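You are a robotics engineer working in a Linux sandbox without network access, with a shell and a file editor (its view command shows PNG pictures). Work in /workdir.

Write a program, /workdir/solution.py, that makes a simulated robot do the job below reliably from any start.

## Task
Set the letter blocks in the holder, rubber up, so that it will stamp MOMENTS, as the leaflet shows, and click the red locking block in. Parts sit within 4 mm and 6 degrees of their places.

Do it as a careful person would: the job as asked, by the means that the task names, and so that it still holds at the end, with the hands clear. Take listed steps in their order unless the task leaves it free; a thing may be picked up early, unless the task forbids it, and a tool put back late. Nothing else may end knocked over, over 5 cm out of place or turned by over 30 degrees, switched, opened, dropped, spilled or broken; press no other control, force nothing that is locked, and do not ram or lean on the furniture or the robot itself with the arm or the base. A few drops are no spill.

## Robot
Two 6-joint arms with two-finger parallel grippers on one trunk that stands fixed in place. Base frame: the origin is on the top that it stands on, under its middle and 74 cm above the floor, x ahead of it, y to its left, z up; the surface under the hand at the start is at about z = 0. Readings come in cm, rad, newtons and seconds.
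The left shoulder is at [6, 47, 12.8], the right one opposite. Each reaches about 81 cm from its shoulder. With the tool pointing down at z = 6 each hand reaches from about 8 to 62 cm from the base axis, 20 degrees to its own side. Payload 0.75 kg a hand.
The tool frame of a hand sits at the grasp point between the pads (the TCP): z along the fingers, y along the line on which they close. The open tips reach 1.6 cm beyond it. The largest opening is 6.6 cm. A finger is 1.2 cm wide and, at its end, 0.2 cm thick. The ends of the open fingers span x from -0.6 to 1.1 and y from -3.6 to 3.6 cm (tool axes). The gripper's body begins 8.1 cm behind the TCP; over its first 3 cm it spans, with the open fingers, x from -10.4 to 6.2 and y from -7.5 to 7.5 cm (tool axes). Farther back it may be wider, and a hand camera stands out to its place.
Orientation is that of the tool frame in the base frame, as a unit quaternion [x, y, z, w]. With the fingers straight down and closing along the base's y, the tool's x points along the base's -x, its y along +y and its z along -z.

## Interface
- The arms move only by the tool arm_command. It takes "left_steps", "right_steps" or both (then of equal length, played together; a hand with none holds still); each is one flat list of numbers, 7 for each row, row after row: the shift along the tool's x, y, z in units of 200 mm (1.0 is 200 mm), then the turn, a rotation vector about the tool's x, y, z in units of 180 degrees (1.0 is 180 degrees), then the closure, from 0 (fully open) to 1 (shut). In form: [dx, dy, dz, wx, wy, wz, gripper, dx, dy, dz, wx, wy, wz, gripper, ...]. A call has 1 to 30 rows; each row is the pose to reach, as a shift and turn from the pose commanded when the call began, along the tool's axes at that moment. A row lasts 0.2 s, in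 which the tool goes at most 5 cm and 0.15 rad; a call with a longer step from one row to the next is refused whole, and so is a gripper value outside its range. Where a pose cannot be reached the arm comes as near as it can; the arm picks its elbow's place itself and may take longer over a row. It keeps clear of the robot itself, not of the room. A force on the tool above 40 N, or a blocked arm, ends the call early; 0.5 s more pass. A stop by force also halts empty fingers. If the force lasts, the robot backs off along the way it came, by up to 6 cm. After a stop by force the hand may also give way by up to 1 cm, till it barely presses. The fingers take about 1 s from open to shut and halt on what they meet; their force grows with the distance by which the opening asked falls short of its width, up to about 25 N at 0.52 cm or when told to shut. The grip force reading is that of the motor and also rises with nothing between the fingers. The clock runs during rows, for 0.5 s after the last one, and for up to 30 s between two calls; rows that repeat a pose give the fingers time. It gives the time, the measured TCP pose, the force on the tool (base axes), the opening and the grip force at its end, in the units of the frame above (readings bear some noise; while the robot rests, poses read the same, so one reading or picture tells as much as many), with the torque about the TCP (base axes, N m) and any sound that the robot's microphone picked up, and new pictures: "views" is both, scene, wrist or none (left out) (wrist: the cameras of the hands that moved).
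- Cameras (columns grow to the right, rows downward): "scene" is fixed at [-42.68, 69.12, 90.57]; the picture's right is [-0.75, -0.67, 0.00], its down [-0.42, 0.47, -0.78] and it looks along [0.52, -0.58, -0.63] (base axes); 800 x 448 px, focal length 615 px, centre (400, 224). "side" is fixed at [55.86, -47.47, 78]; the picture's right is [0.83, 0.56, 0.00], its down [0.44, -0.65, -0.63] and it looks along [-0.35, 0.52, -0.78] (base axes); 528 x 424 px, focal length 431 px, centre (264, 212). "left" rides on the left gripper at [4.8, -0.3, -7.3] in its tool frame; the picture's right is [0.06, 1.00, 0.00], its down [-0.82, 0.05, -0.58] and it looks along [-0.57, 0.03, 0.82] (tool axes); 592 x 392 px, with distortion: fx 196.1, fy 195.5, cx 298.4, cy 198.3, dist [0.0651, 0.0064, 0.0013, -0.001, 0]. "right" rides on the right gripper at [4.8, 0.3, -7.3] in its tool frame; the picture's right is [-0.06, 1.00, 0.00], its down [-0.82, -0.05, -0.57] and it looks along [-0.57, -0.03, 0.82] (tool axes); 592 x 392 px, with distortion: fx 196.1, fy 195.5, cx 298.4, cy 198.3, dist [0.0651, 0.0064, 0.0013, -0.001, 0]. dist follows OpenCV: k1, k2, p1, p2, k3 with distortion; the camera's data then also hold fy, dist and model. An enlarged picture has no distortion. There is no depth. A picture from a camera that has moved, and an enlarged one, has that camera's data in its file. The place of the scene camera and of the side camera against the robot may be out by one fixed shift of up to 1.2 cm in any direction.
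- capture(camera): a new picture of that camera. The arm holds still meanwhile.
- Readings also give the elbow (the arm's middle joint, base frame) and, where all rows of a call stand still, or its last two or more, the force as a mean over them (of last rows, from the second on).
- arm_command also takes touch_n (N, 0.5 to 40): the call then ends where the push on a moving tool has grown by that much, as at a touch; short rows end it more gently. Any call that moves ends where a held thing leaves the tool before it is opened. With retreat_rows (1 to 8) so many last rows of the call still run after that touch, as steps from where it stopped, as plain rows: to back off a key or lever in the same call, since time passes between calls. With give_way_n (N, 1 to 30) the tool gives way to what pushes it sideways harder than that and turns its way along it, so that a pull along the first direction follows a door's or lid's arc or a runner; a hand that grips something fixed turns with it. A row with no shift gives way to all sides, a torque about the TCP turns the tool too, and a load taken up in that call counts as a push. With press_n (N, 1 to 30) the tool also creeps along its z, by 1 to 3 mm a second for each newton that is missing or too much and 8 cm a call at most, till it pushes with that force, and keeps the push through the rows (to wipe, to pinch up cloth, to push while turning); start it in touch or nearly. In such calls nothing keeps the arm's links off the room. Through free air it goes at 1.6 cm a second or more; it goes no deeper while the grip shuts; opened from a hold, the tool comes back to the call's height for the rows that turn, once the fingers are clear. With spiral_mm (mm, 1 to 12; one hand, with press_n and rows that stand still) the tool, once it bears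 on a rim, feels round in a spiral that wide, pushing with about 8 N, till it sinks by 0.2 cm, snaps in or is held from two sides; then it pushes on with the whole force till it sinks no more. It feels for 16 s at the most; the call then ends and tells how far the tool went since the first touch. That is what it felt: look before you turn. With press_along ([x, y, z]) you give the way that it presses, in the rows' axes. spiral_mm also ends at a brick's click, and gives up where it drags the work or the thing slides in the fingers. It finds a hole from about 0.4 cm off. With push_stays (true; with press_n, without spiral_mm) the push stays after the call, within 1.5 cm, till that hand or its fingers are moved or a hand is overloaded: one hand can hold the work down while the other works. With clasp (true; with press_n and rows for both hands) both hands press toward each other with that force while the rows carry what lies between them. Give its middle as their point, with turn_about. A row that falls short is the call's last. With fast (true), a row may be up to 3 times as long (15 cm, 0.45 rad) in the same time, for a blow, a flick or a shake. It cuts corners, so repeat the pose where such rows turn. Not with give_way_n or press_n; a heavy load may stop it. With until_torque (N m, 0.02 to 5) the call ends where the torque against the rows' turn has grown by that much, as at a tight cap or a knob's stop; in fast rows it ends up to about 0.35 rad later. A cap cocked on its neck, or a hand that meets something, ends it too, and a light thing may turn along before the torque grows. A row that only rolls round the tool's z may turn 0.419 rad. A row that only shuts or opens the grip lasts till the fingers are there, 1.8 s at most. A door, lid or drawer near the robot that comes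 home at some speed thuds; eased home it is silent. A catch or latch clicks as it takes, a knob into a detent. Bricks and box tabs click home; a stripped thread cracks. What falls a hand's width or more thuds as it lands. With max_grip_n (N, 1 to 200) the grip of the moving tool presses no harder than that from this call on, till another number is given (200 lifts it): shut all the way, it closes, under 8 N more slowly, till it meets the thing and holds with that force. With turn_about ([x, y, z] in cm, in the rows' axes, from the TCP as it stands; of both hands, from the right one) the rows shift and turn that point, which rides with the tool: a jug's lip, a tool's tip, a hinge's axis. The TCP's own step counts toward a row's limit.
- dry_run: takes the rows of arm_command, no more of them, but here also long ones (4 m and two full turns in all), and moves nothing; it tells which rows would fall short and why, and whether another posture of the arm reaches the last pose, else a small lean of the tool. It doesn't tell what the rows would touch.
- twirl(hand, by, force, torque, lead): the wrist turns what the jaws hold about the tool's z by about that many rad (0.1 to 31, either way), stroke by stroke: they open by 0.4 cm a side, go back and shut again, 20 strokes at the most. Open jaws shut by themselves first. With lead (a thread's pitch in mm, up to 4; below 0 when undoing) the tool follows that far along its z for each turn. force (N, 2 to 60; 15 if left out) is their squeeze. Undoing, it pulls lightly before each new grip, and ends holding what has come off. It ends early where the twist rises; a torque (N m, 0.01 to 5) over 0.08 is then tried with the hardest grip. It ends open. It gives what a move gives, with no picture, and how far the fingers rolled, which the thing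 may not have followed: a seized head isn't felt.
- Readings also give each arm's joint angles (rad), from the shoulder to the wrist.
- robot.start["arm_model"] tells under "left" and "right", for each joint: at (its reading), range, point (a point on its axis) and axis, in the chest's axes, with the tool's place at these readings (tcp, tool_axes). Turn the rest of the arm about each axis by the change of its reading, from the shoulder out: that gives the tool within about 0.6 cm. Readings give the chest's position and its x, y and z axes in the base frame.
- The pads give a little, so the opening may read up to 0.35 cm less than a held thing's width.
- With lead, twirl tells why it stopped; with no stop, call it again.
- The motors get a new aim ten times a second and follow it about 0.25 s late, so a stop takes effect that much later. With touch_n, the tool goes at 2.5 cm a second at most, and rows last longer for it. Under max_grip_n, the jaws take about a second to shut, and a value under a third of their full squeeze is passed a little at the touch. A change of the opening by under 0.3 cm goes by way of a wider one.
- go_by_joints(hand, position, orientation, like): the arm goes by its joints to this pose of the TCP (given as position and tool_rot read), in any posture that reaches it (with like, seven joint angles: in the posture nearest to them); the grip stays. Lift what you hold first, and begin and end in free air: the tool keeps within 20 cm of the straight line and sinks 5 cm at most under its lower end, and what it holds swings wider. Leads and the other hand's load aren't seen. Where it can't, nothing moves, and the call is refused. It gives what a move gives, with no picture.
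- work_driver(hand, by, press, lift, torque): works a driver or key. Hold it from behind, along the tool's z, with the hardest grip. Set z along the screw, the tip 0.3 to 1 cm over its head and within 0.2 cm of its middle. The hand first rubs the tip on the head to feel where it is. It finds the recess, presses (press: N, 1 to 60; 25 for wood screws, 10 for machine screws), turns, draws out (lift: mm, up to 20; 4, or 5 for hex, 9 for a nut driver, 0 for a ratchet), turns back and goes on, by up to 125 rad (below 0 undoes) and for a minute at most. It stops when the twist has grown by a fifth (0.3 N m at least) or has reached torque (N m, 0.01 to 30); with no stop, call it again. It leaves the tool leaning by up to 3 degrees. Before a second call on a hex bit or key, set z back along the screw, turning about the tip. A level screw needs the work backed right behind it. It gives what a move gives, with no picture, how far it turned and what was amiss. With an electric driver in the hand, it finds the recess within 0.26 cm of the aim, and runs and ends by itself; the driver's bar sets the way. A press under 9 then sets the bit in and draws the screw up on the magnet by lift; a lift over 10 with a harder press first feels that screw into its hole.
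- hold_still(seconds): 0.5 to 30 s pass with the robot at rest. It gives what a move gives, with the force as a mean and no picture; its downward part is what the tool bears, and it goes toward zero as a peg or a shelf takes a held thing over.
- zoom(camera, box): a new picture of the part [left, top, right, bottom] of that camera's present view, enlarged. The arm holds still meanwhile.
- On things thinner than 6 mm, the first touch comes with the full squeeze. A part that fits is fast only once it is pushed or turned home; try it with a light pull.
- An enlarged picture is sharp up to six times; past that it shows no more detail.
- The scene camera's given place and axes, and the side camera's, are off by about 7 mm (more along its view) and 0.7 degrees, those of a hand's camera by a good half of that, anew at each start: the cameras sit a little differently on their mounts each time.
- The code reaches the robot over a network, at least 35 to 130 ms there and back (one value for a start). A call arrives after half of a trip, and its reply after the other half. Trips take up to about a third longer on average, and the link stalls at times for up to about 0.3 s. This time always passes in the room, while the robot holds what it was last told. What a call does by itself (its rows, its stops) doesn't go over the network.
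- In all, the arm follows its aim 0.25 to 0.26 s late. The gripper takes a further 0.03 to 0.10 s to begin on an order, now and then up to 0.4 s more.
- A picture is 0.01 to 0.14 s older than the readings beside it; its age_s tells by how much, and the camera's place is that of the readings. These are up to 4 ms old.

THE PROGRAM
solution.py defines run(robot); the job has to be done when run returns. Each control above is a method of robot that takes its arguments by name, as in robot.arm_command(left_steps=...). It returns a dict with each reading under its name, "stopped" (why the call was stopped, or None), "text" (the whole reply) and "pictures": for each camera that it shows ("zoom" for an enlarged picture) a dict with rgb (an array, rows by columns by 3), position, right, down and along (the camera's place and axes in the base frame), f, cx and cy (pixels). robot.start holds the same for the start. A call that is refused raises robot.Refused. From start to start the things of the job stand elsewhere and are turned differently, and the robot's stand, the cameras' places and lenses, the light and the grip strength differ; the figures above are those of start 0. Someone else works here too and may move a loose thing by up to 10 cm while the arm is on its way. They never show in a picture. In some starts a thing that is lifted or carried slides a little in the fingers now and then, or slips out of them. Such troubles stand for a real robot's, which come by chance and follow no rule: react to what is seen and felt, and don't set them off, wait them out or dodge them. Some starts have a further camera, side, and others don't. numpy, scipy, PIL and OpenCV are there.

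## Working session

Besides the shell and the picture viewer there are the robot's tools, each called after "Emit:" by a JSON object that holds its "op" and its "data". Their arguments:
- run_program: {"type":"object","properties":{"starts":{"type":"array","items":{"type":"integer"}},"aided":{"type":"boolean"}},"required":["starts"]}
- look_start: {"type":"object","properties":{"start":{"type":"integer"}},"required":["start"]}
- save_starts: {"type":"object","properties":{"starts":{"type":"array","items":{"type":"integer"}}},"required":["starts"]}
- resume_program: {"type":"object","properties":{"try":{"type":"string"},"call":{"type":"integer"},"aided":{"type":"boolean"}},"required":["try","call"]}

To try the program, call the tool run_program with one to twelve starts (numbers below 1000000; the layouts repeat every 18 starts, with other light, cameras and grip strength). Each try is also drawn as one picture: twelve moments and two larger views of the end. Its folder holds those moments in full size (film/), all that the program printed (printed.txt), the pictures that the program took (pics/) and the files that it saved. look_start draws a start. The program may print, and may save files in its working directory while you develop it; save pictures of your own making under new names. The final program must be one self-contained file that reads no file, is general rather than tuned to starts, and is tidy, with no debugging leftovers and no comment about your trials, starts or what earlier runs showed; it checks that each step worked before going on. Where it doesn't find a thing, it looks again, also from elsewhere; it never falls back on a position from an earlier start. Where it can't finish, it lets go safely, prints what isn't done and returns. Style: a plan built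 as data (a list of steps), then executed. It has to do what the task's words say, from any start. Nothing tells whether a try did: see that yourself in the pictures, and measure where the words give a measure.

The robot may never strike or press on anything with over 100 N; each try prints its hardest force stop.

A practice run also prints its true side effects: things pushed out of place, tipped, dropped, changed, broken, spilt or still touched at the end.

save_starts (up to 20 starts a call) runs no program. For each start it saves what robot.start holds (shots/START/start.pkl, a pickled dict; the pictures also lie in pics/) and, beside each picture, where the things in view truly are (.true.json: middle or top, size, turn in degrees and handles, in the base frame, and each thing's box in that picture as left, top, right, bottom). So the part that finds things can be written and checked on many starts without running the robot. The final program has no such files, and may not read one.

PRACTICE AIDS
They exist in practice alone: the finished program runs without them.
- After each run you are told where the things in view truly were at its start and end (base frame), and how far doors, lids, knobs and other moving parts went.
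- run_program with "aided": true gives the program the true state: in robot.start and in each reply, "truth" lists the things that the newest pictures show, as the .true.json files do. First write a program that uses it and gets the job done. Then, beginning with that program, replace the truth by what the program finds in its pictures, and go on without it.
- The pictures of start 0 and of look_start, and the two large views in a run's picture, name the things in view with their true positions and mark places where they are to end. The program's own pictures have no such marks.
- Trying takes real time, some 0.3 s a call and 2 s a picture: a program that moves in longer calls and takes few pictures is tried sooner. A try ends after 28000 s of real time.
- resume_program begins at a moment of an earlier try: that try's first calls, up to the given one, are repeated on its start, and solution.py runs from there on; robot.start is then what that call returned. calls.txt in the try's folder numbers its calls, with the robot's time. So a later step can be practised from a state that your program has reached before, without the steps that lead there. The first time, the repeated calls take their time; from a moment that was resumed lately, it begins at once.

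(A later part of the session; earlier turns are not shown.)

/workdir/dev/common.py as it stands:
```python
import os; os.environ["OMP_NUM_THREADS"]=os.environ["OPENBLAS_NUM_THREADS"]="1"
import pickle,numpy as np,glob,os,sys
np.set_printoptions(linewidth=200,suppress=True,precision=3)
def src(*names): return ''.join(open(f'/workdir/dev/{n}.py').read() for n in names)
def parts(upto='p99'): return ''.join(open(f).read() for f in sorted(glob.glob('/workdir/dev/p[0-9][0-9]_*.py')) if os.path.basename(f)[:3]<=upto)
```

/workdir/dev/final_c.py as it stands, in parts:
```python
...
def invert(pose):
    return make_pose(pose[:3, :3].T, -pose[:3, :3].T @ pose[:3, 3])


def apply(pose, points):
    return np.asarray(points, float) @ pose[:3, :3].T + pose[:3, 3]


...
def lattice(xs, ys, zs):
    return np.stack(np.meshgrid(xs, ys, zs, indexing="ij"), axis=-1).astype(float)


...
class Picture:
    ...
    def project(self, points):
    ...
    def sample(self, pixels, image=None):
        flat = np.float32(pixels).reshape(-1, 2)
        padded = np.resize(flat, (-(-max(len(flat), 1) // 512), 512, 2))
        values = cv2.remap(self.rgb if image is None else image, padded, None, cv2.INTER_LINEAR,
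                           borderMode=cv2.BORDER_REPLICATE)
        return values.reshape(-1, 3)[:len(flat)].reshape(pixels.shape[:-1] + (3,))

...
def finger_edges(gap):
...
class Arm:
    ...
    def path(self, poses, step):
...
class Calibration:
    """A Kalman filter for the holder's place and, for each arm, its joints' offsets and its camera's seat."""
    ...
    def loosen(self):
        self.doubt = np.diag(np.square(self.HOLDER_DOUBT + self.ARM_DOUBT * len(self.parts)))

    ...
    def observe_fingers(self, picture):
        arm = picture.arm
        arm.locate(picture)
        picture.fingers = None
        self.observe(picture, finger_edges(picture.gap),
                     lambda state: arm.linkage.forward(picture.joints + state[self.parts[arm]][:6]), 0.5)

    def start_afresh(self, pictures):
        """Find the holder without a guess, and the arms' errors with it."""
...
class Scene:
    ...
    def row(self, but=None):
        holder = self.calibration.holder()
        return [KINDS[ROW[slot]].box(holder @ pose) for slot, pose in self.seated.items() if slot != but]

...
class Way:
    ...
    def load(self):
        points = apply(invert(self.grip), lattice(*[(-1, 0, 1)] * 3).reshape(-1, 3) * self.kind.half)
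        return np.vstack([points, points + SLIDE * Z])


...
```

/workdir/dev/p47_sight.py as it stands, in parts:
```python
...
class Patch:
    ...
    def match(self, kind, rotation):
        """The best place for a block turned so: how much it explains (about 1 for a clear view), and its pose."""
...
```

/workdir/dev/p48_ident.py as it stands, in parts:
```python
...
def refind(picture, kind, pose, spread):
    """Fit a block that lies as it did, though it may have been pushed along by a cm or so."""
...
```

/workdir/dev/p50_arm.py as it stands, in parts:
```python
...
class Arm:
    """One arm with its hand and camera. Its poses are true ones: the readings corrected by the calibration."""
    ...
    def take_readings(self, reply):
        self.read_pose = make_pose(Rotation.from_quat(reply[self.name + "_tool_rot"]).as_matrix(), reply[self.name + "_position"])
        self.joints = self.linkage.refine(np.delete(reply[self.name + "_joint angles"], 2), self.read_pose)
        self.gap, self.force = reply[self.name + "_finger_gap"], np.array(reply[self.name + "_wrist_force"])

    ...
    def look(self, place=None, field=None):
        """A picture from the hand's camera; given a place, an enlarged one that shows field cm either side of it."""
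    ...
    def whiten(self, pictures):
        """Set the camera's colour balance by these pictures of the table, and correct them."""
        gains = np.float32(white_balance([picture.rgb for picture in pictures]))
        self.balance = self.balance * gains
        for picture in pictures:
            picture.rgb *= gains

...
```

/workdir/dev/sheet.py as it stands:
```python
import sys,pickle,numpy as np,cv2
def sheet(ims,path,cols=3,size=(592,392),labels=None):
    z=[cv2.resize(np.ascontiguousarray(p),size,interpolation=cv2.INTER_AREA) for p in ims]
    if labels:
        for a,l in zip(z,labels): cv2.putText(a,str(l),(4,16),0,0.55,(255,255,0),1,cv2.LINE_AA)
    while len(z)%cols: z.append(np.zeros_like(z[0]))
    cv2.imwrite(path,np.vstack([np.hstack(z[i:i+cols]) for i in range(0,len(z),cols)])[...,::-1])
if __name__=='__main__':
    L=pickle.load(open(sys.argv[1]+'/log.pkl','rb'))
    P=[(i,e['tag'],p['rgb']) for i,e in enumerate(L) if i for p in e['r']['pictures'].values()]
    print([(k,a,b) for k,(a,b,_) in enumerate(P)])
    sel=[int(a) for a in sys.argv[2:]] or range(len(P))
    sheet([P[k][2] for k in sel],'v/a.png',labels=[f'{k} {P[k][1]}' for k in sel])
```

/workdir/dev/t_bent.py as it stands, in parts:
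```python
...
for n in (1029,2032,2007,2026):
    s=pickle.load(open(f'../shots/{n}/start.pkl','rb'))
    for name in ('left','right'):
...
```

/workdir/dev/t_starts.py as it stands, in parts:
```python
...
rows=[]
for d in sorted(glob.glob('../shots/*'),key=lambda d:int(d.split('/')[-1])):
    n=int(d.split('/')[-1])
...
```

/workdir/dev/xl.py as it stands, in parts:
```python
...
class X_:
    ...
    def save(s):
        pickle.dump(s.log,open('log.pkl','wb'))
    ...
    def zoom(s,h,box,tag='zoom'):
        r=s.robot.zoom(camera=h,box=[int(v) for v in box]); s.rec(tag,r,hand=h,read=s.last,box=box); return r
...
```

```bash
cd /workdir/dev; cat show.py | head -30; cat p55_calibration.py p35_hand.py; grep "took\|way\|grip" ../runs/039_start2007/notes.txt | cut -c1-120
```

```text
"""show.py RUN call[:word] ... : pictures with the fitted edges drawn in"""
import sys,pickle,numpy as np,cv2
from sheet import sheet
run=sys.argv[1]; L=pickle.load(open(f'/workdir/runs/{run}/log.pkl','rb')); N=pickle.load(open(f'/workdir/runs/{run}/notes.pkl','rb'))
ims=[];K=1.3 if len(sys.argv)<7 else 0.85
for a in sys.argv[2:]:
    i=int(a); im=list(L[i][2]['pictures'].values())[0]['rgb'].astype(float); im=np.clip(im*210/np.percentile(im,99.5),0,255).astype(np.uint8)
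    im=cv2.resize(im,None,fx=K,fy=K,interpolation=cv2.INTER_CUBIC)
    for k,n in enumerate(n for n in N if n[1]==i and n[2] is not None):
        for x,y in n[2]: cv2.circle(im,(int(round(((x+.5)*K-.5)*8)),int(round(((y+.5)*K-.5)*8))),7,[(0,255,0),(0,255,255),(255,255,0),(255,0,255)][k%4],-1,cv2.LINE_AA,3)
    ims.append(im)
sheet(ims,'/workdir/v/a.png',cols=2 if K>1 else 3,size=ims[0].shape[1::-1],labels=sys.argv[2:])

# ---------------------------------------------------------------- calibration

class Calibration:
    """A Kalman filter for the holder's place and, for each arm, its joints' offsets and its camera's seat."""
    HOLDER_DOUBT = [3.0, 3.0, 0.1]
    ARM_DOUBT = [0.02, 0.02, 0.02, 0.045, 0.045, 0.045, 0.4, 0.4, 0.4, 0.005, 0.005, 0.005]

    def __init__(self, arms):
        self.state = np.zeros(3 + 12 * len(arms))
        self.parts = {arm: slice(3 + 12 * index, 15 + 12 * index) for index, arm in enumerate(arms)}
        for arm, part in self.parts.items():
            arm.errors = self.state[part]
        self.loosen()

    def loosen(self):
        self.doubt = np.diag(np.square(self.HOLDER_DOUBT + self.ARM_DOUBT * len(self.parts)))

    def relax(self, shift):
        """Allow for the holder having slid by about this much, and for the joints' play."""
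        self.doubt += np.diag([shift, shift, shift / 30] + ([0.002] * 6 + [0] * 6) * len(self.parts)) ** 2

    def holder(self, state=None):
        x, y, yaw = (self.state if state is None else state)[:3]
        return make_pose(turn(yaw * Z), (x, y, 0))

    def observe(self, picture, model, thing, least):
        """Fit a model that stands at thing(state), learn from it, and give the fit as the updated picture has it."""
        arm, part = picture.arm, self.parts[picture.arm]
        expected, slope = thing(self.state), np.zeros((6, len(self.state)))
        for index in np.r_[0:3, part]:
            state = self.state + 1e-4 * (np.arange(len(self.state)) == index)
            seen = picture.pose @ invert(arm.camera(picture.joints, state[part])) @ thing(state)
            slope[:, index] = difference(seen, expected) / 1e-4
        lever = np.eye(6)
        lever[:3, 3:] = np.cross(np.eye(3), expected[:3, 3] - picture.eye).T
        spread = slope @ self.doubt @ slope.T + lever @ np.diag(np.repeat([0.07, 0.0025], 3) ** 2) @ lever.T
        fit = fit_edges(picture, model, expected, spread)
        if fit.support >= least:
            gain = self.doubt @ slope.T @ np.linalg.inv(spread)
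            self.state += gain @ difference(fit.pose, expected)
            self.doubt += gain @ (np.linalg.inv(np.linalg.inv(spread) + fit.information) - spread) @ gain.T
            before = picture.pose
            arm.locate(picture)
            fit.pose = picture.pose @ invert(before) @ fit.pose
        return fit

    def observe_holder(self, picture, model=bench_edges):
        picture.arm.locate(picture)
        return self.observe(picture, model, self.holder, 0.35)

    def observe_fingers(self, picture):
        arm = picture.arm
        arm.locate(picture)
        picture.fingers = None
        self.observe(picture, finger_edges(picture.gap),
                     lambda state: arm.linkage.forward(picture.joints + state[self.parts[arm]][:6]), 0.5)

    def start_afresh(self, pictures):
        """Find the holder without a guess, and the arms' errors with it."""
        guesses = sorted(((*find_holder(picture), picture) for picture in pictures), key=lambda guess: -guess[0])
        self.state[:3] = guesses[0][1]
        for _ in range(2):
            self.loosen()
            for picture in pictures:
                self.observe_fingers(picture)
            supports = [self.observe_holder(picture).support for _, _, picture in guesses]
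        return supports


def find_holder(picture):
    """A first guess at the holder in a picture: the area it explains (cm2) and its x, y and heading."""
    xs, ys = np.arange(-8, 62, 0.5), np.arange(-52, 52, 0.5)
    points = lattice(xs, ys, 2.4)[:, :, 0]
    rgb, seen = picture.sample(picture.project(points)), picture.sees(points)
    seen &= unit(picture.eye - points)[..., 2] > 0.5
    wood, board = (np.float32((2 * likeness(name, rgb) - 1) * seen) for name in ("holder", "board"))
    best = (-np.inf, None)
    for yaw in np.arange(-180, 0, 6) * DEG:
        local = lattice(*[np.arange(-16, 16.1, 0.5)] * 2, 0)[:, :, 0] @ turn(yaw * Z)
        beyond = (np.abs(local[..., :2]) - HOLDER).max(axis=-1)
        merit = sum(cv2.filter2D(image, -1, np.float32(stencil), borderType=cv2.BORDER_CONSTANT)
                    for image, stencil in ((wood, beyond < 0), (board, 0.5 * ((beyond > 1) & (beyond < 3)))))
        row, column = np.unravel_index(merit.argmax(), merit.shape)
        best = max(best, (merit.max() / 4, (xs[row], ys[column], yaw)), key=lambda guess: guess[0])
    return best

# ---------------------------------------------------------------- the hand's shape

OPEN_GAP, TIP = 6.6, 1.6

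# One finger in the tool's frame, with y counted from its pad: the outline that the hand's camera sees.
FINGER_OUTLINE = np.array([[-0.5, 0, TIP], [0.5, 0, TIP], [0.5, 0.15, TIP], [1.65, 2.1, -3.5], [2.9, 2.2, -4.9],
                           [2.9, 9, -4.9], [-3.6, 9, -7], [-3.6, 0.5, -7], [-2.75, 0.55, -5]])


def both_fingers(points, gap):
    return [(points + gap / 2 * Y) * (1, side, 1) for side in (-1, 1)]


def finger_edges(gap):
    lines = []
    for outline, inward in zip(both_fingers(FINGER_OUTLINE, gap), (Y, -Y)):
        far, near, outer, knuckle, root = outline[[0, 1, 2, 3, -1]]
        lines += [Edges.line(far + 0.1 * X, near - 0.1 * X, inward, "dark", 0.05),
                  Edges.line(outer, outer + 0.3 * (knuckle - outer), X, "dark", 0.1),
                  Edges.line(far, far + 0.2 * (root - far), inward, "dark", 0.15)]
    return lambda eye, scale: Edges.join(lines)


def finger_screen(picture, tool, gap):
    """A test for what the fingers hide in a picture from the hand's own camera."""
    mask = np.zeros((picture.height, picture.width), np.uint8)
    for outline in both_fingers(FINGER_OUTLINE, gap):
        shape = [np.int32(picture.project(apply(tool, outline)))]
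        cv2.fillPoly(mask, shape, 1)
        cv2.polylines(mask, shape, True, 1, round(picture.focal[0] / 25))

    def hides(points):
        pixels = np.clip(picture.project(points), 0, (picture.width - 1, picture.height - 1)).astype(int)
        beside = np.abs((points - tool[:3, 3]) @ tool[:3, 1]) > gap / 2 + 0.25
        return beside & (mask[pixels[..., 1], pixels[..., 0]] > 0)
    return hides
[27] way M right 0.1 6 None
[35] took 0.0 [ 0.17 -0.02  0.02]
[62] way M right 0.1 6 None
[71] took 0.01 [ 0.01 -0.01 -0.03]
[118] way M right 0.1 6 None
[128] took 0.0 [0.08 0.04 0.02]
[171] way M right 0.1 6 None
[180] took 2.88 [ 0.14 -0.   -0.02]
[183] grip 1.55 0.72 [ 0.01  0.39 -0.04  0.84  0.32  0.47]
[185] grip 1.54 0.58 [ 0.01  0.01  0.01 -0.73  0.02 -0.31]
[198] way O left 0.5 7 None
[208] took 2.89 [ 0.05  0.03 -0.04]
[211] grip 1.79 0.77 [ 0.12 -0.02 -0.1  -0.17 -0.28 -0.01]
[213] grip 1.76 0.67 [ 0.01  0.   -0.01 -0.11 -0.42 -0.33]
[225] way M left 0.3 6 None
[233] took 2.86 [-0.04 -0.09  0.05]
[236] grip 1.8 0.7 [-0.08 -0.02  0.04  0.01  1.07 -0.48]
[239] grip 1.81 0.65 [ 0.02  0.    0.02 -0.13 -0.57 -0.18]
[254] way E right 1.5 17 None
[266] took 0.01 [0.07 0.05 0.08]
[296] way E right 1.3 16 None
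[305] took 2.86 [ 0.05  0.02 -0.15]
[309] grip 1.23 0.91 [ 0.27  0.31 -0.08  1.71 -2.24 -0.06]
[312] grip 1.26 0.89 [-0.   -0.01 -0.01  0.35 -0.4  -0.  ]
[325] way N left 1.4 25 None
[334] took 2.87 [-0.05 -0.05  0.04]
[337] grip 1.13 0.89 [-0.08 -0.02  0.01  0.11 -1.88 -0.24]
[339] grip 1.17 0.89 [ 0.02 -0.   -0.01  0.04  0.26  0.03]
[355] way T right 0.3 6 None
[362] took 2.91 [0.07 0.08 0.01]
[365] grip 1.45 0.75 [0.01 0.3  0.01 0.26 2.42 1.23]
[368] grip 1.39 0.66 [-0.01 -0.01  0.03  0.1   1.45  0.09]
[378] grip 1.39 0.68 [-0.01  0.    0.01 -0.07 -0.17 -0.05]
[390] way S left 0.0 1 None
[398] took 2.88 [-0.01 -0.02  0.11]
[402] grip 1.31 0.8 [ 0.12 -0.03  0.03  0.26  0.9   0.19]
[404] grip 1.26 0.68 [-0.   -0.    0.01 -0.    0.29 -0.02]
[422] way red left 0.0 1 None
[431] took 2.88 [ 0.01 -0.08  0.03]
[434] grip 0.94 0.75 [ 0.02 -0.02  0.02  0.3   0.15 -0.43]
[437] grip 0.96 0.77 [ 0.    0.01  0.    0.05  0.05 -0.04]
```

```bash
cd /workdir/dev; python show.py 039_start2007 32 34 69 179 183 262; python - <<'E'
from common import *
log=pickle.load(open('../runs/039_start2007/log.pkl','rb'))
for i in (33,35,36,70,71,127,128,178,180,181,265,266,304,305):
    n,a,r=log[i]
    if n=='arm_command': print(i,len(a['right_steps'])//7,r['right_position'],r['right_finger_gap'],r['right_finger_force'],r['right_wrist_force'],r['stopped'],a['right_steps'][-1])
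E
```

```text
33 7 [24.12, -37.0, 4.95] 4.4 0.0 [-1.3, -0.6, 0.3] None 0.33333333333333326
35 7 [24.14, -36.99, 4.96] 0.0 24.1 [-1.1, -0.4, 0.7] None 1.0
36 7 [24.16, -36.98, 4.97] 4.46 0.1 [-1.0, -0.6, 0.8] None 0.33333333333333326
70 5 [24.05, -37.09, 4.87] 4.38 0.1 [1.6, 0.0, -1.1] None 0.33333333333333326
71 7 [23.97, -37.05, 4.89] 0.01 24.6 [1.7, 0.0, -0.4] None 1.0
127 5 [24.16, -37.0, 4.66] 4.41 0.0 [-2.3, -0.4, 0.3] None 0.33333333333333326
128 7 [24.16, -36.98, 4.66] 0.0 26.1 [-0.7, -0.5, 0.3] None 1.0
178 7 [24.33, -37.01, 4.37] 4.34 0.0 [-0.1, -1.0, -0.1] None 0.33333333333333326
180 7 [24.33, -37.0, 4.39] 2.88 33.2 [-1.6, -1.1, 0.5] None 1.0
181 9 [24.12, -36.51, 10.46] 2.88 32.7 [1.4, 1.2, 0.3] None 1.0
265 5 [39.88, -13.51, 4.96] 4.39 0.1 [-1.3, -1.0, -0.4] None 0.33333333333333326
266 7 [39.89, -13.5, 4.97] 0.01 23.0 [-0.2, 0.9, -0.6] None 1.0
305 7 [39.88, -13.55, 4.7] 2.86 32.7 [1.2, 0.5, 1.4] None 1.0
```

View /workdir/v/a.png

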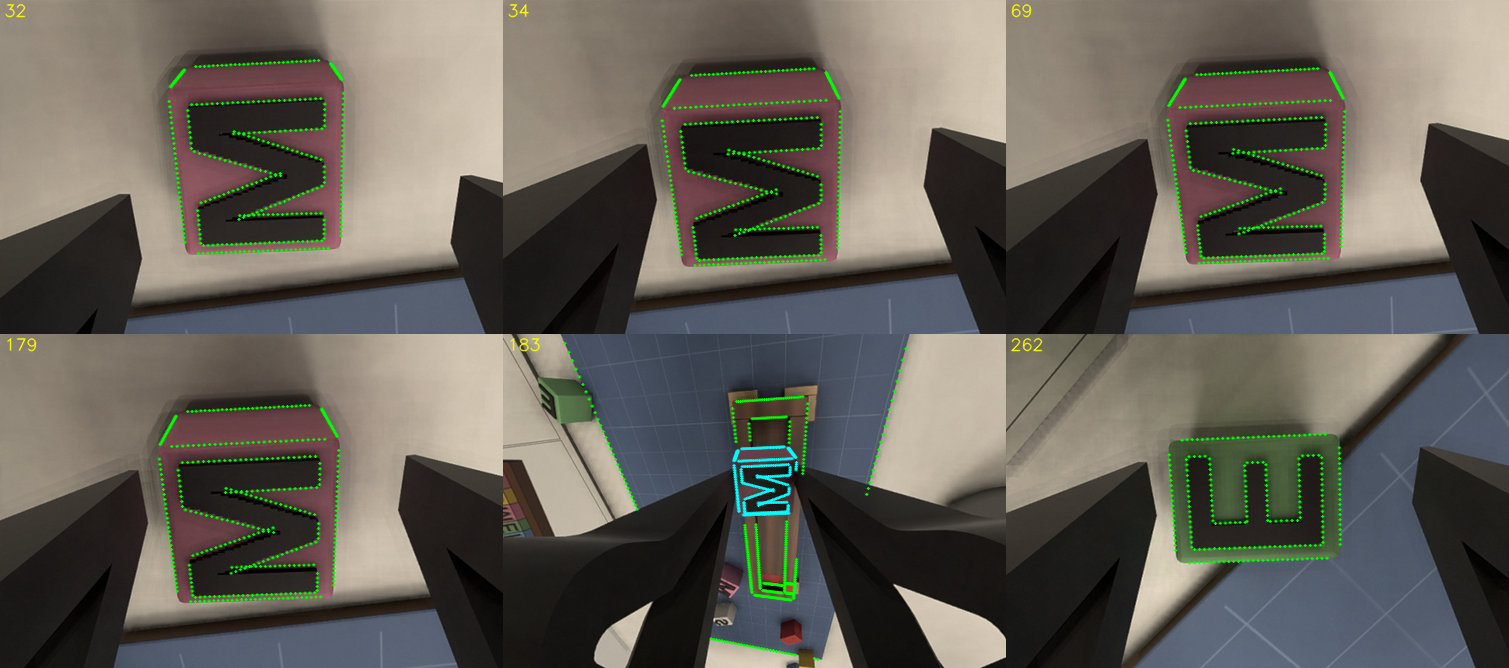

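```bash
cd /workdir/dev; cat replay.py | head -40; cat > t_cal.py <<'E'
from common import *
exec(parts('p99'))
def note(*a,**k): pass
def load(run):
    log=pickle.load(open(f'../runs/{run}/log.pkl','rb'))
    return log
class R:
    Refused=Exception
def survey_pics(log):
    r=R(); r.start=log[0][2]
    arms=[Arm(r,n,[]) for n in ('left','right')]; pics=[]
    for i,(n,a,rep) in enumerate(log[1:40],1):
        if not isinstance(rep,dict): continue
        if n=='zoom': break
        if n=='capture':
            arm=arms[a['camera']=='right']
            arm.call=lambda *x,rep=rep,**k: rep
            pics.append(arm.look()); pics[-1].index=i
        else:
            for arm in arms: arm.take_readings(rep)
        if len(pics)==10: break
    for arm in arms: arm.whiten([p for p in pics if p.arm is arm])
    return arms,pics
if __name__=='__main__':
    log=load(sys.argv[1]); arms,pics=survey_pics(log)
    cal=Calibration(arms)
    ob=cal.observe
    def spy(picture,model,thing,least):
        f=ob(picture,model,thing,least)
        if picture.arm.name==sys.argv[2]: print(picture.index,'finger' if least==0.5 else 'holder',round(f.support,2),f.count,picture.arm.errors[:6],picture.arm.errors[6:9].round(2),np.degrees(picture.arm.errors[9:]).round(2))
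        return f
    cal.observe=spy
    cal.start_afresh(pics)
E
python t_cal.py 039_start2007 right
```

```text
from common import *
exec(parts('p59')+src('e10'))
class Refused(Exception): pass
class Replay:
    Refused=Refused
        s.all=pickle.load(open(path,'rb')); s.start=s.all[0][2]; s.i=0; s.log=[s.all[0]]
    def __getattr__(s,name):
        def call(**a):
            s.i+=1; n,_,r=s.all[s.i]; assert n==name,(n,name,s.i); s.log.append(s.all[s.i])
            if isinstance(r,str): raise Refused(r)
            return r
        return call
17 finger 0.52 50 [ 0. -0. -0. -0. -0. -0.] [ 0.2   0.23 -0.83] [ 0.12  0.02 -0.32]
19 finger 0.46 51 [ 0. -0. -0. -0. -0. -0.] [ 0.2   0.23 -0.83] [ 0.12  0.02 -0.32]
21 finger 0.5 50 [ 0. -0. -0. -0. -0. -0.] [ 0.2   0.23 -0.83] [ 0.12  0.02 -0.32]
23 finger 0.54 51 [-0. -0. -0.  0.  0. -0.] [ 0.02  0.15 -0.76] [ 0.1   0.07 -0.45]
25 finger 0.37 51 [-0. -0. -0.  0.  0. -0.] [ 0.02  0.15 -0.76] [ 0.1   0.07 -0.45]
21 holder 0.78 371 [ 0.007  0.016  0.034  0.003 -0.06  -0.05 ] [ 0.04  0.17 -0.73] [ 0.18 -0.   -0.43]
23 holder 0.74 419 [ 0.006  0.012  0.04   0.003 -0.062 -0.047] [ 0.04  0.18 -0.72] [ 0.23 -0.05 -0.42]
19 holder 0.81 371 [ 0.007  0.01   0.044  0.001 -0.066 -0.046] [ 0.04  0.17 -0.72] [ 0.18 -0.06 -0.43]
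17 holder 0.77 299 [ 0.007  0.007  0.048  0.003 -0.069 -0.042] [ 0.05  0.17 -0.73] [ 0.16  0.11 -0.44]
25 holder 0.73 321 [ 0.005  0.004  0.051  0.007 -0.071 -0.045] [ 0.02  0.16 -0.72] [ 0.15  0.3  -0.45]
17 finger 0.38 46 [ 0.005  0.004  0.051  0.007 -0.071 -0.045] [ 0.02  0.16 -0.72] [ 0.15  0.3  -0.45]
19 finger 0.47 50 [ 0.005  0.004  0.051  0.007 -0.071 -0.045] [ 0.02  0.16 -0.72] [ 0.15  0.3  -0.45]
21 finger 0.49 50 [ 0.005  0.004  0.051  0.007 -0.071 -0.045] [ 0.02  0.16 -0.72] [ 0.15  0.3  -0.45]
23 finger 0.54 50 [ 0.005  0.004  0.051  0.007 -0.071 -0.045] [-0.19  0.09 -0.74] [ 0.09  0.41 -0.52]
25 finger 0.37 49 [ 0.005  0.004  0.051  0.007 -0.071 -0.045] [-0.19  0.09 -0.74] [ 0.09  0.41 -0.52]
21 holder 0.78 371 [-0.005  0.002  0.055  0.008 -0.073 -0.058] [-0.18  0.09 -0.73] [ 0.09  0.38 -0.52]
23 holder 0.74 414 [-0.004 -0.002  0.059  0.006 -0.074 -0.053] [-0.18  0.1  -0.72] [ 0.13  0.34 -0.51]
19 holder 0.81 376 [-0.002  0.001  0.056  0.005 -0.074 -0.051] [-0.16  0.09 -0.72] [ 0.09  0.3  -0.52]
17 holder 0.74 302 [ 0.001  0.001  0.054  0.007 -0.073 -0.046] [-0.1   0.11 -0.71] [ 0.14  0.37 -0.51]
25 holder 0.73 321 [ 0.    -0.     0.055  0.01  -0.072 -0.048] [-0.11  0.1  -0.69] [ 0.17  0.51 -0.5 ]
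```

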